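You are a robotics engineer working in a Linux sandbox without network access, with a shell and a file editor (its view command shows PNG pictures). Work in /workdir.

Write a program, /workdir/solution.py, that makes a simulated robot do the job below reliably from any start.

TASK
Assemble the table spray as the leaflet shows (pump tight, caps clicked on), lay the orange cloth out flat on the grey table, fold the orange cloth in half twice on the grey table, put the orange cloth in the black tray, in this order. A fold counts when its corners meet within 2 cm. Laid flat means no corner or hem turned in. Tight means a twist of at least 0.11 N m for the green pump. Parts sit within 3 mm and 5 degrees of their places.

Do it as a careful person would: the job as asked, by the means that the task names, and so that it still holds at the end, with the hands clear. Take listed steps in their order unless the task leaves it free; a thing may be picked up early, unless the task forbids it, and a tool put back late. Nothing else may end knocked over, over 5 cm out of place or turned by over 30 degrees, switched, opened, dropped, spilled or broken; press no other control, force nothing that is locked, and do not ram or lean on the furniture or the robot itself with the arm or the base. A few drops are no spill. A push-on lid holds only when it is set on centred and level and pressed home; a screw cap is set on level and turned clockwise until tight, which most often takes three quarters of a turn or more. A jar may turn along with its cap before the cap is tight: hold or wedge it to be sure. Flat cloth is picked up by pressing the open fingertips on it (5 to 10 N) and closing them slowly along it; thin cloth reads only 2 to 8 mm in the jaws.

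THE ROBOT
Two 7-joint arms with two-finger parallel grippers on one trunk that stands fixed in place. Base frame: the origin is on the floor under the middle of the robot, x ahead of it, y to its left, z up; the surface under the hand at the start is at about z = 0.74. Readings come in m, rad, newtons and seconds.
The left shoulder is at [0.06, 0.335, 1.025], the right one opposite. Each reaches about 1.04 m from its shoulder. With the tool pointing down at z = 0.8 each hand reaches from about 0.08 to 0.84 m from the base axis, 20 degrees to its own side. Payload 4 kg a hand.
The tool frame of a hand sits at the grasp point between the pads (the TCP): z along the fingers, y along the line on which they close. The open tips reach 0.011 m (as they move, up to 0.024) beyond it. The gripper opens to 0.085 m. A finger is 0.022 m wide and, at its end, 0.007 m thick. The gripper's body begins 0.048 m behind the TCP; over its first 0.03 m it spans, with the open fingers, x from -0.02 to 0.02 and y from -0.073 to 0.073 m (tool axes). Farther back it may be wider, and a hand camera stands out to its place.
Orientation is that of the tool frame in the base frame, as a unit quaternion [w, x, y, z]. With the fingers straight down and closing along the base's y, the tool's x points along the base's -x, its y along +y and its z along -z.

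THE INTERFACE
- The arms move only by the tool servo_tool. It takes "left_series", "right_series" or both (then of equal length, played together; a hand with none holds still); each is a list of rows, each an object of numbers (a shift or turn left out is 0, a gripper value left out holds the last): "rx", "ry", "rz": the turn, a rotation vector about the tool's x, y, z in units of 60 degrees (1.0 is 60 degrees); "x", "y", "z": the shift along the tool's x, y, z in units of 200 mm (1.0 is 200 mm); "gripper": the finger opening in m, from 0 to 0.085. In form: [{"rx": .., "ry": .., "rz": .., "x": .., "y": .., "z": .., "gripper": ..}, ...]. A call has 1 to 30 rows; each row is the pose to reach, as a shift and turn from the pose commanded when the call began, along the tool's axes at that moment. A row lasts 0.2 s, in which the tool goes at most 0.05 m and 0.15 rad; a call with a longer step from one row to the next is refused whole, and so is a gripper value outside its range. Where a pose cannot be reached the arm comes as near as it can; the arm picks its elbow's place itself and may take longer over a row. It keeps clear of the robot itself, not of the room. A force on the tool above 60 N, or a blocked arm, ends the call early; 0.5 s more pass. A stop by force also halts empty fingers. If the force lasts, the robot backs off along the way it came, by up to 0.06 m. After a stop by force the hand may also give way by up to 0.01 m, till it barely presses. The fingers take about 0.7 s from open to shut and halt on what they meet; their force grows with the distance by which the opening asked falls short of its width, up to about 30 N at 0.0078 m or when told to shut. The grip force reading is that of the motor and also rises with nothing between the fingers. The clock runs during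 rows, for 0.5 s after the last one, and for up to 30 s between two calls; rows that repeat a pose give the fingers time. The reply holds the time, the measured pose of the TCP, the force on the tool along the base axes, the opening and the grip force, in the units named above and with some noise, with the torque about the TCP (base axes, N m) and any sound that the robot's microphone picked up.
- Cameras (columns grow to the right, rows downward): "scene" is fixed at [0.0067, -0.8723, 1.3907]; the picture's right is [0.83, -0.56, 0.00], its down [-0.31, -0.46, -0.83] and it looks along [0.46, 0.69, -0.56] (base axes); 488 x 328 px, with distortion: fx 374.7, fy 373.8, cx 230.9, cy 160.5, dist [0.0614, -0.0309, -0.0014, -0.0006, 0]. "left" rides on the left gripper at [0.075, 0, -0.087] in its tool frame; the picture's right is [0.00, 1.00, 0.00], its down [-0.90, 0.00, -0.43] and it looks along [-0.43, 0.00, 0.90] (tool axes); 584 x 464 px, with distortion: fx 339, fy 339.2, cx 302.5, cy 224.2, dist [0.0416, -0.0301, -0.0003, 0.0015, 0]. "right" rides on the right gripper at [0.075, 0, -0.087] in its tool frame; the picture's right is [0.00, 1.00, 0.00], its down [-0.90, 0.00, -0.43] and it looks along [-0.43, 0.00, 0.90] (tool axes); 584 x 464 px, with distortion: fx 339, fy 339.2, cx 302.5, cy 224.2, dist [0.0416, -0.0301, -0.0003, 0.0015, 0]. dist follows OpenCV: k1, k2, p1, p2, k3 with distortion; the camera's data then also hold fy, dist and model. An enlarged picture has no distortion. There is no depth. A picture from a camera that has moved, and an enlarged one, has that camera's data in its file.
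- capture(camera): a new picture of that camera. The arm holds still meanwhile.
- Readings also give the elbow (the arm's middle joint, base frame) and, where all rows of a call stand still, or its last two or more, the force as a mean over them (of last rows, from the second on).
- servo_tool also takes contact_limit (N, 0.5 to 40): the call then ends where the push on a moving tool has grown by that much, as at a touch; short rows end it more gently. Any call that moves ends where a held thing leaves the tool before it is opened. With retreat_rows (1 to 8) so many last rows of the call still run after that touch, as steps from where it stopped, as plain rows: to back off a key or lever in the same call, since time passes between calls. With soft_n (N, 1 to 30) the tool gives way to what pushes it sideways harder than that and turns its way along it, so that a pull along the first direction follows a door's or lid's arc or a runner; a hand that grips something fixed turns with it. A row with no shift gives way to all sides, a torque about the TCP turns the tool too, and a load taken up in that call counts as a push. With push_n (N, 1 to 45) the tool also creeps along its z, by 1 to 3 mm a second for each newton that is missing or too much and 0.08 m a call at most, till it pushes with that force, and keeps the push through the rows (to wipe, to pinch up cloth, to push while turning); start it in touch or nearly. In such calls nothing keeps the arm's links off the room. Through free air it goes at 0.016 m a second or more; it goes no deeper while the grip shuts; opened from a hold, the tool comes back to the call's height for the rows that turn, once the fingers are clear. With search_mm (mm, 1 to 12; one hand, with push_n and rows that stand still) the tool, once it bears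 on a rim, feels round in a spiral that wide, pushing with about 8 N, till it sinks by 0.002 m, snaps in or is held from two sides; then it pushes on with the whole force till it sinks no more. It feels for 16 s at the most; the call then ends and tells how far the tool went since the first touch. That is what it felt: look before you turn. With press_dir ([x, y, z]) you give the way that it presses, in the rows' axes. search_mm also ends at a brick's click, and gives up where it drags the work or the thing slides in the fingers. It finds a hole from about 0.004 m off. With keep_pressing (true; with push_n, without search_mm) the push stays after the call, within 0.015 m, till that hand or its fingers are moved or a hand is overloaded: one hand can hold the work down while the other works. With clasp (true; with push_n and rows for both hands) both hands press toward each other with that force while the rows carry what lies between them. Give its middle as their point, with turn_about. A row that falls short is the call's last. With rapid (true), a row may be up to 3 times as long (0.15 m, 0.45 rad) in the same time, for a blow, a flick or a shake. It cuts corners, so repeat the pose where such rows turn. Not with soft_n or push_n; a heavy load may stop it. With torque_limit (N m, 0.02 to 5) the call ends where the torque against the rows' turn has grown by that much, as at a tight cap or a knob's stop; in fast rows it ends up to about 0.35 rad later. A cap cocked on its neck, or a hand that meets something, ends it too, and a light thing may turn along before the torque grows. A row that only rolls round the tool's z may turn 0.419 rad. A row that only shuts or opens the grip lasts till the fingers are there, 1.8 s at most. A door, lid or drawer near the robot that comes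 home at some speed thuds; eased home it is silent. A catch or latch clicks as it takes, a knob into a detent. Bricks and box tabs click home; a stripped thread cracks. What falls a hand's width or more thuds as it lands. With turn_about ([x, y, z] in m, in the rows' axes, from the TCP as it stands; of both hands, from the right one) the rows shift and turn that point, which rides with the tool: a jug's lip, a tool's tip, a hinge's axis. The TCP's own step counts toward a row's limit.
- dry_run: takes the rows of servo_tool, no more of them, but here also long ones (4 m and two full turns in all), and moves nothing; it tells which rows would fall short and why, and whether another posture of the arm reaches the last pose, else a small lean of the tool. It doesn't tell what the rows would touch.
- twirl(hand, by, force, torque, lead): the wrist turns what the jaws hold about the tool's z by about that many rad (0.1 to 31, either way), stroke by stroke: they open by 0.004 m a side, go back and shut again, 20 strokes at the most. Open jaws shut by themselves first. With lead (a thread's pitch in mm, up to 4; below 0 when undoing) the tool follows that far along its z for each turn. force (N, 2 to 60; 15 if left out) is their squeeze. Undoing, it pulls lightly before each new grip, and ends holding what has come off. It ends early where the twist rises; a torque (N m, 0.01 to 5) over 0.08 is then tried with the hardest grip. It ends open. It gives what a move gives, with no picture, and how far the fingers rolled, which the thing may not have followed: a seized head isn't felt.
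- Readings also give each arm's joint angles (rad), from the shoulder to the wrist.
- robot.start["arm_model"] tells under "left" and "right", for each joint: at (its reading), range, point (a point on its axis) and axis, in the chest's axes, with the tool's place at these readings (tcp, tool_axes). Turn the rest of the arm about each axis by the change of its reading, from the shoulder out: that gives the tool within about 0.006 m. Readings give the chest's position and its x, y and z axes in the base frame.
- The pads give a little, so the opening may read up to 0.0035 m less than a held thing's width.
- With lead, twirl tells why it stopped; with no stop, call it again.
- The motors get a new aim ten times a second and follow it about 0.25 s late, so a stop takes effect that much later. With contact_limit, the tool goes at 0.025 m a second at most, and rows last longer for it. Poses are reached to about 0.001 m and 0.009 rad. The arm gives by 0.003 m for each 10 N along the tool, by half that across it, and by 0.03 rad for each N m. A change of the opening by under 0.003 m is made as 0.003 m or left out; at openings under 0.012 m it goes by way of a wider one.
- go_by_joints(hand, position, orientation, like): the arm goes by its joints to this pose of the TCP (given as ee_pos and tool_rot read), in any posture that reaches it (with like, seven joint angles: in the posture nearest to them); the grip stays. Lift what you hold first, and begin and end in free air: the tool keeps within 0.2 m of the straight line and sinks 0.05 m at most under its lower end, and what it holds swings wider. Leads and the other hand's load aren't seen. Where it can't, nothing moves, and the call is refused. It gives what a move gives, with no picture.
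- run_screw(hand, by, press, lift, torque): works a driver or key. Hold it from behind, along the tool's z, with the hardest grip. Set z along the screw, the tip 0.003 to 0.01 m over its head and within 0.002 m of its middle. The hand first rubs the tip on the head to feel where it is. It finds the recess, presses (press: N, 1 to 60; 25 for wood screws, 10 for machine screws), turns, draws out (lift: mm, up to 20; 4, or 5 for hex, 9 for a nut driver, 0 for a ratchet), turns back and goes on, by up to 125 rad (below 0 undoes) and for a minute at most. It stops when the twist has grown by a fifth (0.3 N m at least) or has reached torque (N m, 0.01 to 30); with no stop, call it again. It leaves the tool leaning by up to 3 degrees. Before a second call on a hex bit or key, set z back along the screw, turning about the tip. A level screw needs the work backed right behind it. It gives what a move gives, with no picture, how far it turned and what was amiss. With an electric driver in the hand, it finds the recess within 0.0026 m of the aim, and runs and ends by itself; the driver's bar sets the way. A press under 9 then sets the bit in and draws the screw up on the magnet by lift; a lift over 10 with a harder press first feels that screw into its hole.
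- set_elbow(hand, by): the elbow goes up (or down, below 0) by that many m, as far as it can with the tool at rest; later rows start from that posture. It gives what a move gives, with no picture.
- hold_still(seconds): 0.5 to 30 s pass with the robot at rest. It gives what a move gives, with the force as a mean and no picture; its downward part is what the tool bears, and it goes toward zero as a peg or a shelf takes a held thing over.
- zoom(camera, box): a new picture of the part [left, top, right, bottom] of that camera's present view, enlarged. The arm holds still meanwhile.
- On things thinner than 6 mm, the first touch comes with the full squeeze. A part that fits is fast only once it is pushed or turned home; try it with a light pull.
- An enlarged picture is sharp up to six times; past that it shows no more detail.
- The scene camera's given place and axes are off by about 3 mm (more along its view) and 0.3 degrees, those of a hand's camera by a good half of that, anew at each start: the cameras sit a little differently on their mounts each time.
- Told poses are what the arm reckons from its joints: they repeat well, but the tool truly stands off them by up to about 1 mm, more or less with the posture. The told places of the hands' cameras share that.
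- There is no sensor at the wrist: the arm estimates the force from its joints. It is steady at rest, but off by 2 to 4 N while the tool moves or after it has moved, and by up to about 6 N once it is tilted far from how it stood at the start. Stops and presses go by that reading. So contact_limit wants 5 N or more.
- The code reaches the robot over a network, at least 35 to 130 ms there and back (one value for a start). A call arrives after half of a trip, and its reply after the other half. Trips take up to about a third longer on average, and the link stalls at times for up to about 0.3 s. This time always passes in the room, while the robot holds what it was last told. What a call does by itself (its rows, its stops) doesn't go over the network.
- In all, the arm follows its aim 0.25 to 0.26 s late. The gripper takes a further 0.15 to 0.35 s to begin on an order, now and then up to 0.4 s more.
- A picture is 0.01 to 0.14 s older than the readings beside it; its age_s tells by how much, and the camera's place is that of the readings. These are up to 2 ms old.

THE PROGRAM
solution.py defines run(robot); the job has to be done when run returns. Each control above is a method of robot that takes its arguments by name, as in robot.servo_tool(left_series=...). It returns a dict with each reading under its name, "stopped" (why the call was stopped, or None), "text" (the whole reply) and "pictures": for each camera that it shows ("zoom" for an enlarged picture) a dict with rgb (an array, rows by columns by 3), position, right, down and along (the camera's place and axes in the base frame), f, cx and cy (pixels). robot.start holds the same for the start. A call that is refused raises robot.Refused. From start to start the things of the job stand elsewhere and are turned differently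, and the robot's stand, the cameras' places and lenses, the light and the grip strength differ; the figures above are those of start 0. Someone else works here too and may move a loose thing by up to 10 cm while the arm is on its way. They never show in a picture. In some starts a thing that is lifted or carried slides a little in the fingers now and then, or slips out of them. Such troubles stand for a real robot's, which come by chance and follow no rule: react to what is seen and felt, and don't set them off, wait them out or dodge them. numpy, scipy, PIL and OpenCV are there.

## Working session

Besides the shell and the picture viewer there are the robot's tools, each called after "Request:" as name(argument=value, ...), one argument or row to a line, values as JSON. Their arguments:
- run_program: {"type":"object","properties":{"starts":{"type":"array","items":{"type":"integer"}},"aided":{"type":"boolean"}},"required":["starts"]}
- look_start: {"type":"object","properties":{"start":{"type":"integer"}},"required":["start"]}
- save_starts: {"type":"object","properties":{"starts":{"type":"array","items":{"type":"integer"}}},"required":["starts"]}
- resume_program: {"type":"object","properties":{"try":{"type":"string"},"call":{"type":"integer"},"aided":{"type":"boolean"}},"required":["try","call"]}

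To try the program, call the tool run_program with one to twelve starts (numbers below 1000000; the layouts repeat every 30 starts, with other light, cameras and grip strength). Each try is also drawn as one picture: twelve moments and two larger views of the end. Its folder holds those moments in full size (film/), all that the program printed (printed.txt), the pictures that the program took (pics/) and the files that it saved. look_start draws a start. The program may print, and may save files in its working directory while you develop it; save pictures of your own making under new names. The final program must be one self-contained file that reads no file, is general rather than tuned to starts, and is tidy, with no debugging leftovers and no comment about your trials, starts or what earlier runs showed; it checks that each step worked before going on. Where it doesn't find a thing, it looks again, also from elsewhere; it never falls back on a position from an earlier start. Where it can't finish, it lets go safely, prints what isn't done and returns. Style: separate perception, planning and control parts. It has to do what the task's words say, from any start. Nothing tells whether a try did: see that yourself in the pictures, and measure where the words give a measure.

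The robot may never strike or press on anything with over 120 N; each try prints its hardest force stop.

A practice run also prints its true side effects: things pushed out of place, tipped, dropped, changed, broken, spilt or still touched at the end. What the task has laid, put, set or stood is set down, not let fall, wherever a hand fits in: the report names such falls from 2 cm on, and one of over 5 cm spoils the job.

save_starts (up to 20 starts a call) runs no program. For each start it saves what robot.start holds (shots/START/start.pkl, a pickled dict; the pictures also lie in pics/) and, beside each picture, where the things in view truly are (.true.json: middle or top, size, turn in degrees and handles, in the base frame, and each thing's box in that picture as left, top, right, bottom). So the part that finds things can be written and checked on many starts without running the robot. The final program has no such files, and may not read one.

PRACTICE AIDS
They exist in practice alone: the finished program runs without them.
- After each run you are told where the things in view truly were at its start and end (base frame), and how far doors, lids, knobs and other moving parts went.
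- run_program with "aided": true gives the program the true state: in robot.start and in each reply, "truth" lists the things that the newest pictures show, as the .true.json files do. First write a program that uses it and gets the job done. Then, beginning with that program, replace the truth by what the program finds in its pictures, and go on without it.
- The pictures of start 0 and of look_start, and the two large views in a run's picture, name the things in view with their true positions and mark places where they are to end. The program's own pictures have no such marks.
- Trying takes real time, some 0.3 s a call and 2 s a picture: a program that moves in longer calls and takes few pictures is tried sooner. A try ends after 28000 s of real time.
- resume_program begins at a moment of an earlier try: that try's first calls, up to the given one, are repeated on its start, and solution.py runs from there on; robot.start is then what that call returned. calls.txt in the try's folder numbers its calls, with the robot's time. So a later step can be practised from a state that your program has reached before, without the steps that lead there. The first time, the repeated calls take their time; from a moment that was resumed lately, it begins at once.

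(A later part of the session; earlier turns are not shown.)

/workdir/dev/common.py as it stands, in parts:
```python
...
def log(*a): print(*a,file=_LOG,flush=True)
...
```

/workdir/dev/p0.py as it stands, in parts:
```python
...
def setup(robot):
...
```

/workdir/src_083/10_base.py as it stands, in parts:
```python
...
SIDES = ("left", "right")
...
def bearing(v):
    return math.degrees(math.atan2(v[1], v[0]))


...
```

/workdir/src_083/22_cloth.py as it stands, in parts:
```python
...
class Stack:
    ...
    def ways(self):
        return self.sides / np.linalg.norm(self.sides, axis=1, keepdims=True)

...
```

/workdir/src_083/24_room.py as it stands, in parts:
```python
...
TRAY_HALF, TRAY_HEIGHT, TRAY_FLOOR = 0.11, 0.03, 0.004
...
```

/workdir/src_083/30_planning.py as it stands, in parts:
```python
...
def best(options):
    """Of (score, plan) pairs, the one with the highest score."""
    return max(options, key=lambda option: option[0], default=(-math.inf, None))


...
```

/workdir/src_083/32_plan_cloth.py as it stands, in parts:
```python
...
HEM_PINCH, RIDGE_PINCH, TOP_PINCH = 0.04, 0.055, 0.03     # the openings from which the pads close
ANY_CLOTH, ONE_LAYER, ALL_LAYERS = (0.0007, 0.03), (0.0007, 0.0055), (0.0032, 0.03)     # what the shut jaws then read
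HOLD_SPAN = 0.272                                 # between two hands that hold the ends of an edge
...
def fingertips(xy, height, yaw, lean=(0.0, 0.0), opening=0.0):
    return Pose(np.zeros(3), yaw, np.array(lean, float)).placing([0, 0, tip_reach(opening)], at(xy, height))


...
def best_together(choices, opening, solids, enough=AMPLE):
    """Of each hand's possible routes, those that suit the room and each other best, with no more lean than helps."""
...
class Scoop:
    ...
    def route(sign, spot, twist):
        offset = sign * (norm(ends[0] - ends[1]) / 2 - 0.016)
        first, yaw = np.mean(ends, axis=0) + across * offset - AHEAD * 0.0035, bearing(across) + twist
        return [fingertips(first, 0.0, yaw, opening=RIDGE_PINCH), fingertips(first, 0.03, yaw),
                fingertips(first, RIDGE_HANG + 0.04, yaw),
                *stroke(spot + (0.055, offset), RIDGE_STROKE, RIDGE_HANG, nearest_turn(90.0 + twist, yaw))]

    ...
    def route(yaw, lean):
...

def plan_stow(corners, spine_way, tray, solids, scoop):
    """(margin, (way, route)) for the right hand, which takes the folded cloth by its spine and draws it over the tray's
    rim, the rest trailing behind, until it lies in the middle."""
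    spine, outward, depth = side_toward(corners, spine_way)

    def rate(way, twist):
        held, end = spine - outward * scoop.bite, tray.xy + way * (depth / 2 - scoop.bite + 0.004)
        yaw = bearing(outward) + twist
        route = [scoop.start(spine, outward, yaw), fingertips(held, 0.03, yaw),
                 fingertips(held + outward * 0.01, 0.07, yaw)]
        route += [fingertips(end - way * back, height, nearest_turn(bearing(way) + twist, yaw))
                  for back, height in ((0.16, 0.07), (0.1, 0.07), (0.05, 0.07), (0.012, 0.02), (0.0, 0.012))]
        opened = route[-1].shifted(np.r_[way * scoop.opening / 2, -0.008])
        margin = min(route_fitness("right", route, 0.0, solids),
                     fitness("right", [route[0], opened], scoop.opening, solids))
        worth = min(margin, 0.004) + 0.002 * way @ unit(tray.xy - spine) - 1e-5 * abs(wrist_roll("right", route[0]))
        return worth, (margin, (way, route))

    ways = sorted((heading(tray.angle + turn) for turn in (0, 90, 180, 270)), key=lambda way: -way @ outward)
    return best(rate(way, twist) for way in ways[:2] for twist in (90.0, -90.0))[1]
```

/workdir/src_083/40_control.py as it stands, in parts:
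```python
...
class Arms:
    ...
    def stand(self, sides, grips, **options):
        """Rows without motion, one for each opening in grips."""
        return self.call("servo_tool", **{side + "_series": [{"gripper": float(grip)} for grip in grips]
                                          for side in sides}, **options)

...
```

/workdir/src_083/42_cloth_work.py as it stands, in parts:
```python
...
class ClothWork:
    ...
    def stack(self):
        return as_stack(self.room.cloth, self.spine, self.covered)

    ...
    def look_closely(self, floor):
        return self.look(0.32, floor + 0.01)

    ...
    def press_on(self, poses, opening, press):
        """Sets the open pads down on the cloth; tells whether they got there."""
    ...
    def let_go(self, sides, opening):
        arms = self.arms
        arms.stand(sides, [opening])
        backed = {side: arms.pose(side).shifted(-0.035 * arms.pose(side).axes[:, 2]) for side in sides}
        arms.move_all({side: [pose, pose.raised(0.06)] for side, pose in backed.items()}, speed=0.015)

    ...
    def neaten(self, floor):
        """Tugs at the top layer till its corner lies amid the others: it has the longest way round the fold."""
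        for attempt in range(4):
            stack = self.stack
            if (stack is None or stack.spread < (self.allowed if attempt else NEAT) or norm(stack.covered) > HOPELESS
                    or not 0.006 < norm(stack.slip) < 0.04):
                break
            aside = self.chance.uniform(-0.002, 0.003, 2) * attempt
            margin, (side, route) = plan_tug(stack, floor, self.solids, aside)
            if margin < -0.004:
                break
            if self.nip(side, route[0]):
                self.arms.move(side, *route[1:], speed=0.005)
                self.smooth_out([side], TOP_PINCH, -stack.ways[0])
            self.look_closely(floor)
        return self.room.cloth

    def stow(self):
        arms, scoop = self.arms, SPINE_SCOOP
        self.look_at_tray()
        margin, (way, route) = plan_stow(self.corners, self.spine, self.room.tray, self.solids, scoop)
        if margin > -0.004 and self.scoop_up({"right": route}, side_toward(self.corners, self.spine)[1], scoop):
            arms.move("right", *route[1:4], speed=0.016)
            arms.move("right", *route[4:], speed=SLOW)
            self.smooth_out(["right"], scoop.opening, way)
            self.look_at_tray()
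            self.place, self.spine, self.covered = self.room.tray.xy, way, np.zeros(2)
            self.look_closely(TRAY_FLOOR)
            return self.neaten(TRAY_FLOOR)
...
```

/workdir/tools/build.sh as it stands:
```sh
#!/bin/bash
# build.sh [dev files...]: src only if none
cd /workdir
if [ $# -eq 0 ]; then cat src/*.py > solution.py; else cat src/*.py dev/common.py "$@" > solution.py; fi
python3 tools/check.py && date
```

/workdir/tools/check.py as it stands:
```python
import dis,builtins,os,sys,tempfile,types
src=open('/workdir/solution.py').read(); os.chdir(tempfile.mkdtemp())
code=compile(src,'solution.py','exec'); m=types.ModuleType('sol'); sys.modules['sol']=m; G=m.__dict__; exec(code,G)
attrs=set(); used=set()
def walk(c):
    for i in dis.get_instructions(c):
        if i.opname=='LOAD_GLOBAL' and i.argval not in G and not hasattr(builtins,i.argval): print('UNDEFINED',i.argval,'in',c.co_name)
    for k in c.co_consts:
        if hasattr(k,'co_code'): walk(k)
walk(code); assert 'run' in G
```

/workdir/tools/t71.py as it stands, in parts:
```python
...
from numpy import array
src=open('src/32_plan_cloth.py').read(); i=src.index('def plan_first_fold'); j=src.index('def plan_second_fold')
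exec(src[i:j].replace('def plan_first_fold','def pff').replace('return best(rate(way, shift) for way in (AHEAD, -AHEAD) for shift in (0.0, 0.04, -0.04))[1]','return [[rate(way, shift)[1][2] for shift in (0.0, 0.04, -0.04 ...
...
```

Request:
resume_program(
  try="083_start277",
  call=313,
  aided=true,
)

```text
start 277: the program ran to its end; ended at 853 s after 50 calls; force stops 0; side effects: none; picture: runs/085_start277/film.png
truly, at the start (base frame, m): white mister bottle middle [0.444, 0.197, 0.803], turned 16.0 degrees; yellow neck ring middle [0.485, 0.47, 0.744], turned 68.0 degrees; green pump middle [0.585, 0.415, 0.809], turned -91.0 degrees; spray button middle [0.543, 0.313, 0.748], turned 119.0 degrees; blue cover middle [0.345, 0.45, 0.756], turned -150.0 degrees; orange cloth middle [0.458, 0.057, 0.755], its own corners [[0.57, 0.086, 0.75], [0.507, -0.013, 0.741], [0.461, 0.007, 0.784], [0.329, 0.145, 0.752]], 38% lying open; grey table top [0.58, 0.09, 0.74], turned -90.0 degrees; cloth tray top [0.413, -0.227, 0.744], turned -103.0 degrees; pump stand middle [0.585, 0.415, 0.786], turned -91.0 degrees; black tray middle [0.413, -0.227, 0.755], turned -103.0 degrees
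truly, at the end (base frame, m): white mister bottle middle [0.443, 0.437, 0.803], turned 16.0 degrees; yellow neck ring middle [0.442, 0.436, 0.847], turned 23.0 degrees; green pump middle [0.443, 0.437, 0.829], turned -135.0 degrees; spray button middle [0.443, 0.437, 0.889], turned 51.0 degrees; blue cover middle [0.443, 0.437, 0.888], turned 149.0 degrees; orange cloth middle [0.404, -0.222, 0.751], its own corners [[0.345, -0.142, 0.755], [0.345, -0.148, 0.76], [0.342, -0.138, 0.751], [0.352, -0.142, 0.749]], 26% lying open; grey table top [0.58, 0.09, 0.74], turned -90.0 degrees; cloth tray top [0.413, -0.227, 0.744], turned -103.0 degrees; black tray middle [0.413, -0.227, 0.755], turned -103.0 degrees; pump stand middle [0.585, 0.415, 0.786], turned -91.0 degrees
```

```bash
cd /workdir; for r in 084_start254 085_start277; do echo == $r; grep -E "RESULT|STACK|FAILED|Error" runs/$r/log.txt | cut -c1-200; done; cmp solution.py tools/final_A.txt
```

```text
== 084_start254
STACK st short [4, 2] hid [0, 7]  est 8 true 8 3d 21 [[0,10],[3,6],[3,7],[7,6]] z [5,6,11,24]
RESULT pat (0.012, 0.012) 0.0 6.0 10 right
STACK st short [5, 2] hid [0, 7]  est 9 true 8 3d 19 [[0,10],[2,7],[3,8],[7,5]] z [5,6,11,22]
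RESULT pat (0.035, 0.03) 0.0 6.0 10 right
STACK st short [4, 2] hid [0, 7]  est 8 true 8 3d 20 [[0,9],[3,7],[3,7],[7,5]] z [5,6,11,23]
RESULT pat (0.025, 0.025) 0.024 10.0 10 right
STACK st short [4, 2] hid [0, 7]  est 8 true 7 3d 17 [[0,10],[2,7],[3,8],[5,5]] z [5,6,10,21]
RESULT pat (0.05, 0.012) 0.0 6.0 10 right
STACK st short [4, 2] hid [0, 8]  est 9 true 8 3d 18 [[0,10],[2,6],[2,7],[5,5]] z [5,6,10,21]
RESULT pat (0.012, 0.05) 0.0 6.0 10 right
STACK st short [4, 2] hid [0, 8]  est 9 true 8 3d 18 [[0,10],[2,7],[2,7],[6,5]] z [5,6,10,21]
== 085_start277
STACK st short [7, 3] hid [0, 0]  est 8 true 14 3d 20 [[0,11],[-2,0],[2,4],[10,6]] z [9,11,16,25]
RESULT pat (0.012, 0.012) 0.0 6.0 10 right
STACK st short [7, 3] hid [0, 0]  est 8 true 11 3d 16 [[0,10],[-2,0],[2,4],[7,5]] z [9,11,16,22]
RESULT pat (0.035, 0.03) 0.0 6.0 10 right
STACK st short [6, 2] hid [0, 0]  est 6 true 11 3d 16 [[0,11],[-2,0],[2,4],[7,5]] z [9,11,16,22]
RESULT pat (0.025, 0.025) 0.024 10.0 10 right
STACK st short [6, 3] hid [0, 0]  est 7 true 10 3d 16 [[-1,10],[-2,0],[2,4],[7,4]] z [9,11,16,21]
RESULT pat (0.05, 0.012) 0.0 6.0 10 right
STACK st short [6, 2] hid [0, 0]  est 6 true 10 3d 16 [[-1,11],[-2,0],[2,4],[7,4]] z [9,11,16,21]
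RESULT pat (0.012, 0.05) 0.0 6.0 10 right
STACK st short [6, 2] hid [0, 0]  est 6 true 11 3d 14 [[0,10],[-2,0],[1,3],[7,4]] z [9,11,15,20]cmp: EOF on ‘tools/final_A.txt’ after byte 110752, line 2277
```

```bash
cd /workdir && python - <<'EOF'
def rep(f,a,b):
    s=open(f).read(); assert s.count(a)==1,(f,a,s.count(a)); open(f,'w').write(s.replace(a,b))
rep('src/32_plan_cloth.py','''def plan_stow(corners''','''def plan_pat(stack, floor, solids):
    """(margin, {side: pose}): one hand's open pads side by side on the top layer, the outer one on its corner."""
    spot = stack.top_corner + (0.025, 0.014) @ stack.ways
    routes = [[fingertips(spot, floor + 0.01, bearing(stack.ways[0]) + turn, opening=PAT)] for turn in (90.0, -90.0)]
    margin, chosen = best(best_together({side: routes}, PAT, solids, 0.01) for side in SIDES[::-1])
    return margin, {side: route[0] for side, route in chosen.items()}


def plan_stow(corners''')
rep('src/32_plan_cloth.py','''ANY_CLOTH, ONE_LAYER, ALL''','''PAT = 0.024                                       # the opening with which they press a corner down
ANY_CLOTH, ONE_LAYER, ALL''')
rep('src/42_cloth_work.py','''            self.look_closely(floor)
        return self.room.cloth

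    def stow''','''            self.look_closely(floor)
        return self.pat_down(floor)

    def pat_down(self, floor):
        """Presses the top corner onto the others: it may stand up, which does not show from above."""
        if self.stack is not None and self.stack.spread < self.allowed:
            margin, poses = plan_pat(self.stack, floor, self.solids)
            if margin > 0 and self.press_on(poses, PAT, 10.0):
                self.arms.stand(poses, [PAT] * 5, push_n=10.0)
                self.let_go(poses, PAT)
                self.look_closely(floor)
        return self.room.cloth

    def stow''')
EOF
cat > dev/p2.py <<'EOF'
def run(robot):
  try:
    arms,W=setup(robot); floor=TRAY_FLOOR
    CTX.update(stage='st'); W.look_closely(floor)
    for k in range(2):
        log('RESULT pat',plan_pat(W.stack,floor,W.solids)[0]); W.pat_down(floor)
  except Exception: log('FAILED',traceback.format_exc())
EOF
tools/build.sh dev/p0.py dev/p2.py
```

```text
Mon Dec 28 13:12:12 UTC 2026
```

Request:
resume_program(
  try="083_start277",
  call=313,
  aided=true,
)

```text
start 277: the program ran to its end; ended at 795 s after 25 calls; force stops 0; side effects: none; picture: runs/086_start277/film.png
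truly, at the start (base frame, m): white mister bottle middle [0.444, 0.197, 0.803], turned 16.0 degrees; yellow neck ring middle [0.485, 0.47, 0.744], turned 68.0 degrees; green pump middle [0.585, 0.415, 0.809], turned -91.0 degrees; spray button middle [0.543, 0.313, 0.748], turned 119.0 degrees; blue cover middle [0.345, 0.45, 0.756], turned -150.0 degrees; orange cloth middle [0.458, 0.057, 0.755], its own corners [[0.57, 0.086, 0.75], [0.507, -0.013, 0.741], [0.461, 0.007, 0.784], [0.329, 0.145, 0.752]], 38% lying open; grey table top [0.58, 0.09, 0.74], turned -90.0 degrees; cloth tray top [0.413, -0.227, 0.744], turned -103.0 degrees; pump stand middle [0.585, 0.415, 0.786], turned -91.0 degrees; black tray middle [0.413, -0.227, 0.755], turned -103.0 degrees
truly, at the end (base frame, m): white mister bottle middle [0.443, 0.437, 0.803], turned 16.0 degrees; yellow neck ring middle [0.442, 0.436, 0.847], turned 23.0 degrees; green pump middle [0.443, 0.437, 0.829], turned -135.0 degrees; blue cover middle [0.443, 0.437, 0.888], turned 149.0 degrees; orange cloth middle [0.404, -0.222, 0.751], its own corners [[0.346, -0.142, 0.755], [0.342, -0.149, 0.76], [0.343, -0.138, 0.751], [0.353, -0.142, 0.749]], 26% lying open; grey table top [0.58, 0.09, 0.74], turned -90.0 degrees; cloth tray top [0.413, -0.227, 0.744], turned -103.0 degrees; black tray middle [0.413, -0.227, 0.755], turned -103.0 degrees; pump stand middle [0.585, 0.415, 0.786], turned -91.0 degrees
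```

```bash
cd /workdir; cut -c1-190 runs/086_start277/log.txt
```

```text
  [3] 748.1 servo  R [0.3542, -0.2231, 0.9564] y180 l[15. -0.] J[-1.2, -0.2, -1.4, 2.2, -0.2, 0.7, -0.1] F[-1.6, 0.0, -0.2] o0.0853 g0  
SEEN st t 748.1 sides [146, 147, 150, 147] gaps [0, 0, 4, 5] area 0.0215 hem 0.51 82 True | true 0.26 err1 11 err2 14 tray [-10, 4]
STACK st short [7, 4] hid [0, 0]  est 8 true 14 3d 20 [[-1,11],[-3,0],[2,4],[9,6]] z [9,11,16,25]
RESULT pat 0.01
  [6] 755.1 servo  R [0.3545, -0.1752, 0.8596] y350 l[0. 0.] J[-0.3, 0.6, -1.1, 2.1, 0.7, 0.8, 1.7] F[0.2, 0.4, 0.7] o0.0235 g0  
  [7] 755.9 servo  R [0.3547, -0.175, 0.8291] y350 l[ 0. -0.] J[-0.2, 0.7, -1.0, 2.2, 0.8, 0.8, 1.6] F[-1.5, 0.0, 0.2] o0.0235 g0  
  [8] 758.0 servo {'contact_limit': 15} R [0.3542, -0.1748, 0.7885] y350 l[0. 0.] J[-0.1, 0.7, -0.9, 2.2, 1.0, 0.7, 1.5] F[-2.1, 0.7, -0.1] o0.0235 g0  
  [9] 760.0 servo {'push_n': 10.0} R [0.3549, -0.1746, 0.7738] y349 l[0. 0.] J[-0.1, 0.7, -0.8, 2.2, 1.0, 0.6, 1.5] F[-1.9, -0.2, 9.6] o0.0235 g1  
  [10] 761.5 servo {'push_n': 10.0} R [0.3549, -0.1746, 0.7738] y349 l[0. 0.] J[-0.1, 0.7, -0.8, 2.2, 1.0, 0.6, 1.5] F[-1.9, 0.0, 9.5] o0.0235 g1  
  [11] 762.3 servo  R [0.3549, -0.1746, 0.7738] y349 l[0. 0.] J[-0.1, 0.7, -0.8, 2.2, 1.0, 0.6, 1.5] F[-1.8, -0.1, 9.4] o0.0235 g0  
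  [12] 764.5 servo  R [0.3541, -0.1749, 0.8652] y349 l[0. 0.] J[-0.3, 0.6, -1.1, 2.1, 0.7, 0.9, 1.7] F[-1.7, 0.3, -1.1] o0.0235 g0  
  [13] 771.0 servo  R [0.3535, -0.223, 0.9563] y180 l[14. -0.] J[-1.2, -0.1, -1.5, 2.2, -0.1, 0.7, -0.2] F[-0.1, 0.7, -0.9] o0.0853 g0  
SEEN st t 771.0 sides [146, 147, 150, 147] gaps [0, 0, 4, 5] area 0.0215 hem 0.50 86 True | true 0.26 err1 11 err2 12 tray [-10, 4]
STACK st short [6, 3] hid [0, 0]  est 7 true 12 3d 16 [[0,10],[-2,-1],[2,4],[8,6]] z [9,11,16,22]
RESULT pat 0.01
  [16] 778.1 servo  R [0.3538, -0.173, 0.8612] y350 l[1. 0.] J[-0.2, 0.5, -1.0, 2.1, 0.7, 0.8, 1.8] F[-0.5, 1.3, 0.8] o0.0235 g0  
  [17] 778.9 servo  R [0.3544, -0.1743, 0.8281] y350 l[-0. -0.] J[-0.2, 0.6, -0.9, 2.2, 0.7, 0.7, 1.7] F[-1.5, -0.3, -1.0] o0.0235 g0  
  [18] 781.2 servo {'contact_limit': 15} R [0.353, -0.1732, 0.7886] y350 l[-0. -0.] J[-0.1, 0.7, -0.8, 2.2, 0.9, 0.6, 1.6] F[-2.4, 2.9, 0.8] o0.0235 g0  
  [19] 783.2 servo {'push_n': 10.0} R [0.3541, -0.173, 0.7738] y350 l[ 0. -0.] J[-0.0, 0.7, -0.7, 2.2, 0.9, 0.6, 1.6] F[-1.3, 0.5, 8.8] o0.0235 g1  
  [20] 784.7 servo {'push_n': 10.0} R [0.3542, -0.1729, 0.7736] y350 l[0. 0.] J[-0.0, 0.7, -0.7, 2.2, 0.9, 0.6, 1.6] F[-1.7, 1.3, 9.9] o0.0235 g0  
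  [21] 785.5 servo  R [0.3543, -0.1728, 0.7736] y350 l[0. 0.] J[-0.0, 0.7, -0.7, 2.2, 0.9, 0.6, 1.6] F[-1.6, 1.3, 9.8] o0.0235 g0  
  [22] 787.4 servo  R [0.3534, -0.1736, 0.8656] y350 l[ 0. -0.] J[-0.2, 0.5, -1.0, 2.1, 0.6, 0.8, 1.8] F[-1.9, -0.3, 0.2] o0.0235 g0  
  [23] 794.5 servo  R [0.3541, -0.2228, 0.9563] y180 l[15. -0.] J[-1.0, 0.0, -1.4, 2.2, 0.2, 0.7, -0.6] F[-1.9, 0.6, 1.0] o0.0853 g0  
SEEN st t 794.5 sides [149, 148, 151, 147] gaps [0, 2, 4, 5] area 0.0217 hem 0.50 89 True | true 0.26 err1 11 err2 13 tray [-10, 4]
STACK st short [8, 2] hid [0, 0]  est 8 true 13 3d 17 [[0,13],[-2,2],[1,6],[9,3]] z [9,11,15,20]
```

Request:
resume_program(
  try="083_start254",
  call=283,
  aided=true,
)

```text
start 254: the program ran to its end; ended at 653 s after 23 calls; force stops 0; side effects: none; picture: runs/087_start254/film.png
truly, at the start (base frame, m): white mister bottle middle [0.559, 0.239, 0.803], turned -135.0 degrees; yellow neck ring middle [0.537, 0.167, 0.744], turned 40.0 degrees; green pump middle [0.678, 0.253, 0.809], turned -119.0 degrees; spray button middle [0.395, 0.238, 0.748], turned -135.0 degrees; blue cover middle [0.535, 0.415, 0.756], turned 168.0 degrees; orange cloth middle [0.557, -0.037, 0.76], its own corners [[0.64, 0.013, 0.75], [0.617, -0.085, 0.741], [0.633, -0.063, 0.742], [0.411, -0.007, 0.754]], 24% lying open; grey table top [0.63, -0.01, 0.74], turned -90.0 degrees; cloth tray top [0.467, -0.305, 0.744], turned -92.0 degrees; leaflet middle [0.773, -0.043, 0.873], turned -72.0 degrees; black tray middle [0.467, -0.305, 0.755], turned -92.0 degrees; pump stand middle [0.678, 0.253, 0.786], turned -119.0 degrees
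truly, at the end (base frame, m): white mister bottle middle [0.545, 0.528, 0.803], turned -134.0 degrees; yellow neck ring middle [0.545, 0.528, 0.847], turned -19.0 degrees; green pump middle [0.545, 0.528, 0.829], turned -133.0 degrees; blue cover middle [0.545, 0.528, 0.888], turned 138.0 degrees; orange cloth middle [0.473, -0.295, 0.75], its own corners [[0.411, -0.217, 0.745], [0.405, -0.222, 0.76], [0.409, -0.22, 0.75], [0.408, -0.219, 0.746]], 26% lying open; grey table top [0.63, -0.01, 0.74], turned -90.0 degrees; cloth tray top [0.467, -0.305, 0.744], turned -92.0 degrees; black tray middle [0.467, -0.305, 0.755], turned -92.0 degrees; leaflet middle [0.773, -0.043, 0.873], turned -72.0 degrees
```

```bash
cd /workdir && grep -E "RESULT|STACK|FAILED|Error" runs/087_start254/log.txt | cut -c1-200; tools/build.sh; cp solution.py tools/final_B.txt; diff tools/final_A.txt solution.py; awk 'length>120' solution.py | wc -l; ls runs | grep -E "start(2[89][0-9]|3[0-9][0-9])$"
```

```text
STACK st short [4, 2] hid [0, 7]  est 8 true 8 3d 21 [[0,10],[3,6],[2,7],[7,6]] z [5,6,11,24]
RESULT pat 0.01
STACK st short [4, 2] hid [0, 7]  est 8 true 8 3d 17 [[0,10],[3,6],[2,7],[6,4]] z [5,6,10,20]
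RESULT pat 0.01
STACK st short [4, 2] hid [0, 7]  est 8 true 8 3d 17 [[0,10],[2,7],[3,8],[5,4]] z [5,6,10,20]
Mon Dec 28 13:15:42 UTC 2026
890a891
> PAT = 0.024                                       # the opening with which they press a corner down
1191a1193,1200
> def plan_pat(stack, floor, solids):
>     """(margin, {side: pose}): one hand's open pads side by side on the top layer, the outer one on its corner."""
>     spot = stack.top_corner + (0.025, 0.014) @ stack.ways
>     routes = [[fingertips(spot, floor + 0.01, bearing(stack.ways[0]) + turn, opening=PAT)] for turn in (90.0, -90.0)]
>     margin, chosen = best(best_together({side: routes}, PAT, solids, 0.01) for side in SIDES[::-1])
>     return margin, {side: route[0] for side, route in chosen.items()}
> 
> 
1870a1880,1889
>         return self.pat_down(floor)
> 
>     def pat_down(self, floor):
>         """Presses the top corner onto the others: it may stand up, which does not show from above."""
>         if self.stack is not None and self.stack.spread < self.allowed:
>             margin, poses = plan_pat(self.stack, floor, self.solids)
>             if margin > 0 and self.press_on(poses, PAT, 10.0):
>                 self.arms.stand(poses, [PAT] * 5, push_n=10.0)
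>                 self.let_go(poses, PAT)
>                 self.look_closely(floor)
0
```

Request:
run_program(
  starts=[285,286,287,288,289,290,291,292,293,296,299,301],
  aided=false,
)

```text
start 285: the program ran to its end; ended at 2204 s after 835 calls; force stops 0; side effects: none; picture: runs/088_start285/film.png
truly, at the start (base frame, m): white mister bottle middle [0.591, 0.24, 0.803], turned 8.0 degrees; yellow neck ring middle [0.54, 0.304, 0.744], turned 42.0 degrees; green pump middle [0.401, 0.363, 0.809], turned -106.0 degrees; spray button middle [0.337, 0.205, 0.748], turned 50.0 degrees; blue cover middle [0.463, 0.174, 0.756], turned -170.0 degrees; orange cloth middle [0.512, -0.001, 0.754], its own corners [[0.602, 0.032, 0.748], [0.567, -0.059, 0.742], [0.57, -0.128, 0.742], [0.356, 0.052, 0.746]], 43% lying open; grey table top [0.58, 0.04, 0.74], turned -90.0 degrees; cloth tray top [0.534, -0.299, 0.744], turned -58.0 degrees; pump stand middle [0.401, 0.363, 0.786], turned -106.0 degrees; black tray middle [0.534, -0.299, 0.755], turned -58.0 degrees; leaflet middle [0.801, 0.202, 0.873], turned -92.0 degrees
truly, at the end (base frame, m): white mister bottle middle [0.594, 0.409, 0.803], turned 8.0 degrees; yellow neck ring middle [0.594, 0.409, 0.847], turned 28.0 degrees; green pump middle [0.594, 0.409, 0.829], turned -60.0 degrees; blue cover middle [0.594, 0.409, 0.888], turned -170.0 degrees; orange cloth middle [0.539, -0.295, 0.751], its own corners [[0.442, -0.266, 0.753], [0.444, -0.269, 0.75], [0.441, -0.271, 0.745], [0.445, -0.274, 0.757]], 26% lying open; grey table top [0.58, 0.04, 0.74], turned -90.0 degrees; cloth tray top [0.534, -0.298, 0.744], turned -59.0 degrees; pump stand middle [0.401,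 0.363, 0.786], turned -106.0 degrees; black tray middle [0.534, -0.298, 0.755], turned -59.0 degrees
The spray is assembled, and the cloth lies in the tray, folded twice.

start 286: the program ran to its end; ended at 789 s after 319 calls; force stops 0; side effects: none; picture: runs/088_start286/film.png
truly, at the start (base frame, m): white mister bottle middle [0.338, 0.276, 0.803], turned -94.0 degrees; yellow neck ring middle [0.519, 0.211, 0.744], turned -73.0 degrees; green pump middle [0.473, 0.384, 0.809], turned -87.0 degrees; spray button middle [0.547, 0.344, 0.748], turned -6.0 degrees; blue cover middle [0.317, 0.21, 0.756], turned 73.0 degrees; orange cloth middle [0.485, 0.003, 0.756], its own corners [[0.568, 0.051, 0.748], [0.539, -0.038, 0.743], [0.546, -0.114, 0.741], [0.323, 0.006, 0.745]], 36% lying open; grey table top [0.58, 0.04, 0.74], turned -90.0 degrees; cloth tray top [0.454, -0.258, 0.744], turned -83.0 degrees; pump stand middle [0.473, 0.384, 0.786], turned -87.0 degrees
truly, at the end (base frame, m): white mister bottle middle [0.325, 0.502, 0.803], turned -94.0 degrees; yellow neck ring middle [0.325, 0.502, 0.847], turned -73.0 degrees; green pump middle [0.325, 0.502, 0.829], turned -100.0 degrees; blue cover middle [0.325, 0.502, 0.888], turned 118.0 degrees; orange cloth middle [0.455, -0.258, 0.751], its own corners [[0.381, -0.188, 0.745], [0.378, -0.2, 0.752], [0.378, -0.19, 0.747], [0.379, -0.203, 0.746]], 25% lying open; grey table top [0.58, 0.04, 0.74], turned -90.0 degrees; cloth tray top [0.454, -0.258, 0.744], turned -83.0 degrees; pump stand middle [0.473, 0.384, 0.786], turned -87.0 degrees; black tray middle [0.454, -0.258, 0.755], turned -83.0 degrees
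The spray is assembled, and the cloth lies in the tray, folded twice.

start 287: the program ran to its end; ended at 1715 s after 642 calls; force stops 0; side effects: none; picture: runs/088_start287/film.png
truly, at the start (base frame, m): white mister bottle middle [0.414, 0.291, 0.803], turned 20.0 degrees; yellow neck ring middle [0.526, 0.138, 0.744], turned 42.0 degrees; green pump middle [0.638, 0.218, 0.809], turned -85.0 degrees; spray button middle [0.502, 0.187, 0.748], turned -162.0 degrees; blue cover middle [0.426, 0.147, 0.756], turned -146.0 degrees; orange cloth middle [0.529, -0.031, 0.758], its own corners [[0.632, 0.001, 0.746], [0.596, -0.098, 0.741], [0.555, -0.081, 0.774], [0.389, 0.038, 0.748]], 35% lying open; grey table top [0.68, -0.01, 0.74], turned -90.0 degrees; cloth tray top [0.625, -0.297, 0.744], turned -75.0 degrees; black tray middle [0.625, -0.297, 0.755], turned -75.0 degrees; pump stand middle [0.638, 0.218, 0.786], turned -85.0 degrees
truly, at the end (base frame, m): white mister bottle middle [0.414, 0.29, 0.803], turned 18.0 degrees; yellow neck ring middle [0.414, 0.29, 0.847], turned 73.0 degrees; green pump middle [0.414, 0.29, 0.829], turned -107.0 degrees; orange cloth middle [0.632, -0.304, 0.751], its own corners [[0.545, -0.256, 0.758], [0.553, -0.246, 0.754], [0.551, -0.249, 0.749], [0.543, -0.25, 0.745]], 26% lying open; grey table top [0.68, -0.01, 0.74], turned -90.0 degrees; cloth tray top [0.628, -0.303, 0.744], turned -77.0 degrees; black tray middle [0.628, -0.303, 0.755], turned -77.0 degrees
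The spray is assembled, and the cloth lies in the tray, folded twice.

start 288: the program ran to its end; ended at 1618 s after 636 calls; force stops 0; side effects: none; picture: runs/088_start288/film.png
truly, at the start (base frame, m): white mister bottle middle [0.59, 0.06, 0.803], turned 36.0 degrees; yellow neck ring middle [0.605, 0.162, 0.744], turned 18.0 degrees; green pump middle [0.498, 0.167, 0.809], turned -75.0 degrees; spray button middle [0.436, 0.093, 0.748], turned 27.0 degrees; blue cover middle [0.37, 0.317, 0.756], turned -146.0 degrees; orange cloth middle [0.463, -0.086, 0.757], its own corners [[0.565, -0.06, 0.751], [0.506, -0.138, 0.741], [0.469, -0.204, 0.782], [0.311, -0.04, 0.742]], 34% lying open; grey table top [0.58, -0.06, 0.74], turned -90.0 degrees; cloth tray top [0.506, -0.43, 0.744], turned -99.0 degrees; pump stand middle [0.498, 0.167, 0.786], turned -75.0 degrees; leaflet middle [0.748, 0.088, 0.873], turned -88.0 degrees; black tray middle [0.506, -0.43, 0.755], turned -99.0 degrees
truly, at the end (base frame, m): white mister bottle middle [0.291, 0.259, 0.803], turned 34.0 degrees; orange cloth middle [0.5, -0.414, 0.751], its own corners [[0.441, -0.337, 0.75], [0.443, -0.325, 0.747], [0.445, -0.326, 0.745], [0.442, -0.339, 0.758]], 26% lying open; grey table top [0.58, -0.06, 0.74], turned -90.0 degrees; cloth tray top [0.506, -0.43, 0.744], turned -99.0 degrees; black tray middle [0.506, -0.43, 0.755], turned -99.0 degrees
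The spray is assembled, and the cloth lies in the tray, folded twice.

start 289: the program ran to its end; ended at 2233 s after 847 calls; force stops 0; side effects: none; picture: runs/088_start289/film.png
truly, at the start (base frame, m): white mister bottle middle [0.416, 0.03, 0.803], turned -121.0 degrees; yellow neck ring middle [0.572, 0.125, 0.744], turned -164.0 degrees; green pump middle [0.622, 0.286, 0.809], turned -127.0 degrees; spray button middle [0.55, 0.207, 0.748], turned 137.0 degrees; blue cover middle [0.552, 0.048, 0.756], turned 46.0 degrees; orange cloth middle [0.595, -0.095, 0.757], its own corners [[0.686, -0.062, 0.748], [0.643, -0.153, 0.741], [0.64, -0.216, 0.744], [0.44, -0.055, 0.742]], 34% lying open; grey table top [0.68, -0.06, 0.74], turned -90.0 degrees; cloth tray top [0.547, -0.396, 0.744], turned -76.0 degrees; pump stand middle [0.622, 0.286, 0.786], turned -127.0 degrees
truly, at the end (base frame, m): white mister bottle middle [0.403, 0.254, 0.803], turned -120.0 degrees; orange cloth middle [0.545, -0.401, 0.75], its own corners [[0.458, -0.359, 0.757], [0.463, -0.347, 0.761], [0.464, -0.347, 0.752], [0.455, -0.348, 0.745]], 26% lying open; grey table top [0.68, -0.06, 0.74], turned -90.0 degrees; cloth tray top [0.547, -0.396, 0.744], turned -76.0 degrees; black tray middle [0.547, -0.396, 0.755], turned -76.0 degrees; pump stand middle [0.622, 0.286, 0.786], turned -127.0 degrees
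The spray is assembled, and the cloth lies in the tray, folded twice.

start 290: the program ran to its end; ended at 1592 s after 653 calls; force stops 0; side effects: none; picture: runs/088_start290/film.png
truly, at the start (base frame, m): white mister bottle middle [0.533, 0.333, 0.803], turned 91.0 degrees; yellow neck ring middle [0.457, 0.137, 0.744], turned 54.0 degrees; green pump middle [0.651, 0.195, 0.809], turned -109.0 degrees; blue cover middle [0.574, 0.154, 0.756], turned 48.0 degrees; orange cloth middle [0.554, -0.004, 0.755], its own corners [[0.645, 0.039, 0.743], [0.599, -0.068, 0.741], [0.616, -0.114, 0.749], [0.428, 0.076, 0.744]], 34% lying open; grey table top [0.63, -0.01, 0.74], turned -90.0 degrees; cloth tray top [0.422, -0.316, 0.744], turned -91.0 degrees; black tray middle [0.422, -0.316, 0.755], turned -91.0 degrees; pump stand middle [0.651, 0.195, 0.786], turned -109.0 degrees
truly, at the end (base frame, m): white mister bottle middle [0.496, 0.411, 0.803], turned 96.0 degrees; blue cover middle [0.496, 0.411, 0.888], turned 98.0 degrees; orange cloth middle [0.418, -0.301, 0.751], its own corners [[0.351, -0.218, 0.747], [0.354, -0.231, 0.748], [0.359, -0.227, 0.752], [0.35, -0.229, 0.751]], 26% lying open; grey table top [0.63, -0.01, 0.74], turned -90.0 degrees; cloth tray top [0.422, -0.316, 0.744], turned -91.0 degrees; black tray middle [0.422, -0.316, 0.755], turned -91.0 degrees
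The left arm keeps its posture: it found no way there; nothing moved
The left arm keeps its posture: it found no way there; nothing moved
The left arm keeps its posture: it found no way there; nothing moved
The spray is assembled, and the cloth lies in the tray, folded twice.

start 291: the program ran to its end; ended at 955 s after 391 calls; force stops 0; side effects: none; picture: runs/088_start291/film.png
truly, at the start (base frame, m): white mister bottle middle [0.523, 0.468, 0.803], turned 118.0 degrees; yellow neck ring middle [0.378, 0.338, 0.744], turned 48.0 degrees; green pump middle [0.635, 0.325, 0.809], turned -77.0 degrees; spray button middle [0.489, 0.396, 0.748], turned -68.0 degrees; blue cover middle [0.505, 0.178, 0.756], turned 88.0 degrees; orange cloth middle [0.626, 0.089, 0.757], its own corners [[0.715, 0.135, 0.746], [0.695, 0.035, 0.744], [0.701, 0.005, 0.741], [0.479, 0.086, 0.762]], 31% lying open; grey table top [0.68, 0.09, 0.74], turned -90.0 degrees; cloth tray top [0.559, -0.244, 0.744], turned -102.0 degrees; pump stand middle [0.635, 0.325, 0.786], turned -77.0 degrees; black tray middle [0.559, -0.244, 0.755], turned -102.0 degrees
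truly, at the end (base frame, m): white mister bottle middle [0.524, 0.468, 0.803], turned 119.0 degrees; yellow neck ring middle [0.524, 0.469, 0.847], turned 80.0 degrees; green pump middle [0.524, 0.468, 0.829], turned -107.0 degrees; blue cover middle [0.524, 0.468, 0.888], turned 119.0 degrees; orange cloth middle [0.555, -0.235, 0.751], its own corners [[0.503, -0.148, 0.752], [0.497, -0.155, 0.759], [0.5, -0.151, 0.746], [0.497, -0.155, 0.747]], 26% lying open; grey table top [0.68, 0.09, 0.74], turned -90.0 degrees; cloth tray top [0.559, -0.244, 0.744], turned -102.0 degrees; pump stand middle [0.635, 0.325, 0.786], turned -77.0 degrees; black tray middle [0.559, -0.244, 0.755], turned -102.0 degrees
The left arm keeps its posture: it found no way there; nothing moved
The left arm keeps its posture: it found no way there; nothing moved
The left arm keeps its posture: it found no way there; nothing moved
The spray is assembled, and the cloth lies in the tray, folded twice.

start 292: the program ran to its end; ended at 1139 s after 459 calls; force stops 0; side effects: none; picture: runs/088_start292/film.png
truly, at the start (base frame, m): white mister bottle middle [0.337, 0.378, 0.803], turned -138.0 degrees; yellow neck ring middle [0.609, 0.231, 0.744], turned -56.0 degrees; green pump middle [0.64, 0.37, 0.809], turned -85.0 degrees; spray button middle [0.521, 0.3, 0.748], turned 56.0 degrees; blue cover middle [0.492, 0.449, 0.756], turned 52.0 degrees; orange cloth middle [0.455, 0.097, 0.756], its own corners [[0.543, 0.138, 0.745], [0.503, 0.052, 0.741], [0.494, -0.028, 0.741], [0.297, 0.111, 0.749]], 34% lying open; grey table top [0.63, 0.09, 0.74], turned -90.0 degrees; cloth tray top [0.473, -0.237, 0.744], turned -97.0 degrees; black tray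 middle [0.473, -0.237, 0.755], turned -97.0 degrees; pump stand middle [0.64, 0.37, 0.786], turned -85.0 degrees
truly, at the end (base frame, m): white mister bottle middle [0.339, 0.378, 0.803], turned -142.0 degrees; yellow neck ring middle [0.339, 0.377, 0.847], turned -78.0 degrees; green pump middle [0.339, 0.378, 0.829], turned -93.0 degrees; blue cover middle [0.339, 0.378, 0.888], turned 53.0 degrees; orange cloth middle [0.463, -0.221, 0.75], its own corners [[0.404, -0.141, 0.748], [0.405, -0.137, 0.745], [0.4, -0.144, 0.755], [0.41, -0.14, 0.751]], 26% lying open; grey table top [0.63, 0.09, 0.74], turned -90.0 degrees; cloth tray top [0.473, -0.237, 0.744], turned -97.0 degrees; pump stand middle [0.64, 0.37, 0.786], turned -85.0 degrees; black tray middle [0.473, -0.237, 0.755], turned -97.0 degrees
The spray is assembled, and the cloth lies in the tray, folded twice.

start 293: the program ran to its end; ended at 123 s after 76 calls; force stops 0; side effects: none; picture: runs/088_start293/film.png
truly, at the start (base frame, m): white mister bottle middle [0.472, 0.23, 0.803], turned 112.0 degrees; yellow neck ring middle [0.297, 0.326, 0.744], turned 121.0 degrees; green pump middle [0.424, 0.36, 0.809], turned -126.0 degrees; spray button middle [0.358, 0.215, 0.748], turned 150.0 degrees; blue cover middle [0.507, 0.165, 0.756], turned 162.0 degrees; orange cloth middle [0.375, 0.019, 0.756], its own corners [[0.466, 0.069, 0.746], [0.45, -0.03, 0.744], [0.444, -0.09, 0.759], [0.218, 0.043, 0.745]], 31% lying open; grey table top [0.53, 0.04, 0.74], turned -90.0 degrees; cloth tray top [0.331, -0.237, 0.744], turned -103.0 degrees; pump stand middle [0.424, 0.36, 0.786], turned -126.0 degrees; leaflet middle [0.668, 0.068, 0.873], turned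 -85.0 degrees; black tray middle [0.331, -0.237, 0.755], turned -103.0 degrees
truly, at the end (base frame, m): white mister bottle middle [0.472, 0.23, 0.803], turned 112.0 degrees; yellow neck ring middle [0.297, 0.326, 0.744], turned 121.0 degrees; green pump middle [0.424, 0.36, 0.809], turned -126.0 degrees; spray button middle [0.358, 0.215, 0.748], turned 150.0 degrees; blue cover middle [0.507, 0.165, 0.756], turned 162.0 degrees; orange cloth middle [0.375, 0.019, 0.756], its own corners [[0.466, 0.069, 0.746], [0.45, -0.03, 0.744], [0.444, -0.09, 0.759], [0.218, 0.043, 0.745]], 31% lying open; grey table top [0.53, 0.04, 0.74], turned -90.0 degrees; cloth tray top [0.331, -0.237, 0.744], turned -103.0 degrees; pump stand middle [0.424, 0.36, 0.786], turned -126.0 degrees; black tray middle [0.331, -0.237, 0.755], turned -103.0 degrees
Stopped: the bottle is not to be seen standing. Not done: assembling the spray; laying the cloth flat; the first fold; the second fold; putting the cloth in the tray.

start 296: the program ran to its end; ended at 1786 s after 680 calls; force stops 0; side effects: none; picture: runs/088_start296/film.png
truly, at the start (base frame, m): white mister bottle middle [0.532, 0.126, 0.803], turned -5.0 degrees; yellow neck ring middle [0.59, 0.307, 0.744], turned 35.0 degrees; green pump middle [0.633, 0.167, 0.809], turned -53.0 degrees; spray button middle [0.488, 0.045, 0.748], turned -125.0 degrees; blue cover middle [0.387, 0.076, 0.756], turned -161.0 degrees; orange cloth middle [0.487, -0.069, 0.755], its own corners [[0.585, -0.031, 0.747], [0.549, -0.128, 0.741], [0.528, -0.208, 0.745], [0.35, -0.004, 0.752]], 39% lying open; grey table top [0.63, -0.11, 0.74], turned -90.0 degrees; cloth tray top [0.444, -0.453,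 0.744], turned -73.0 degrees; pump stand middle [0.633, 0.167, 0.786], turned -53.0 degrees; black tray middle [0.444, -0.453, 0.755], turned -73.0 degrees
truly, at the end (base frame, m): orange cloth middle [0.444, -0.456, 0.75], its own corners [[0.354, -0.414, 0.749], [0.356, -0.412, 0.752], [0.353, -0.414, 0.756], [0.357, -0.418, 0.759]], 26% lying open; grey table top [0.63, -0.11, 0.74], turned -90.0 degrees; cloth tray top [0.444, -0.453, 0.744], turned -73.0 degrees; black tray middle [0.444, -0.453, 0.755], turned -73.0 degrees; teal cup lid middle [0.58, 0.855, 0.765], turned -90.0 degrees
The spray is assembled, and the cloth lies in the tray, folded twice.

start 299: the program ran to its end; ended at 1658 s after 706 calls; force stops 0; side effects: none; picture: runs/088_start299/film.png
truly, at the start (base frame, m): white mister bottle middle [0.327, 0.251, 0.803], turned 3.0 degrees; yellow neck ring middle [0.331, 0.149, 0.744], turned -4.0 degrees; green pump middle [0.486, 0.201, 0.809], turned -73.0 degrees; spray button middle [0.354, 0.079, 0.748], turned -20.0 degrees; blue cover middle [0.553, 0.34, 0.756], turned 93.0 degrees; orange cloth middle [0.481, -0.003, 0.758], its own corners [[0.558, 0.043, 0.753], [0.528, -0.052, 0.741], [0.564, -0.078, 0.741], [0.363, 0.053, 0.741]], 26% lying open; grey table top [0.63, -0.06, 0.74], turned -90.0 degrees; cloth tray top [0.461, -0.349, 0.744], turned -69.0 degrees; pump stand middle [0.486, 0.201, 0.786], turned -73.0 degrees; black tray middle [0.461, -0.349, 0.755], turned -69.0 degrees
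truly, at the end (base frame, m): white mister bottle middle [0.378, 0.328, 0.803], turned 0.0 degrees; yellow neck ring middle [0.378, 0.329, 0.847], turned 95.0 degrees; green pump middle [0.378, 0.328, 0.829], turned -88.0 degrees; blue cover middle [0.378, 0.328, 0.888], turned 94.0 degrees; orange cloth middle [0.456, -0.344, 0.751], its own corners [[0.366, -0.296, 0.747], [0.368, -0.312, 0.747], [0.364, -0.299, 0.752], [0.365, -0.299, 0.755]], 25% lying open; grey table top [0.63, -0.06, 0.74], turned -90.0 degrees; cloth tray top [0.461, -0.349, 0.744], turned -69.0 degrees; black tray middle [0.461, -0.349, 0.755], turned -69.0 degrees; pump stand middle [0.486, 0.201, 0.786], turned -73.0 degrees
The left arm keeps its posture: it found no way there; nothing moved
The left arm keeps its posture: it found no way there; nothing moved
The left arm keeps its posture: it found no way there; nothing moved
The left arm keeps its posture: it found no way there; nothing moved
The spray is assembled, and the cloth lies in the tray, folded twice.

start 301: the program ran to its end; ended at 793 s after 320 calls; force stops 0; side effects: none; picture: runs/088_start301/film.png
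truly, at the start (base frame, m): white mister bottle middle [0.492, 0.312, 0.803], turned 27.0 degrees; yellow neck ring middle [0.496, 0.222, 0.744], turned -32.0 degrees; green pump middle [0.676, 0.231, 0.809], turned -87.0 degrees; spray button middle [0.618, 0.135, 0.748], turned 144.0 degrees; blue cover middle [0.412, 0.104, 0.756], turned 83.0 degrees; orange cloth middle [0.561, -0.037, 0.756], its own corners [[0.639, 0.032, 0.751], [0.617, -0.061, 0.741], [0.66, -0.093, 0.758], [0.408, -0.033, 0.754]], 33% lying open; grey table top [0.63, -0.01, 0.74], turned -90.0 degrees; cloth tray top [0.555, -0.313, 0.744], turned -68.0 degrees; pump stand middle [0.676, 0.231, 0.786], turned -87.0 degrees
truly, at the end (base frame, m): white mister bottle middle [0.493, 0.311, 0.803], turned 29.0 degrees; yellow neck ring middle [0.493, 0.31, 0.847], turned -75.0 degrees; orange cloth middle [0.552, -0.308, 0.75], its own corners [[0.463, -0.265, 0.75], [0.462, -0.261, 0.745], [0.464, -0.274, 0.756], [0.461, -0.264, 0.755]], 26% lying open; grey table top [0.63, -0.01, 0.74], turned -90.0 degrees; cloth tray top [0.555, -0.313, 0.744], turned -68.0 degrees; black tray middle [0.555, -0.313, 0.755], turned -68.0 degrees
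The spray is assembled, and the cloth lies in the tray, folded twice.
```

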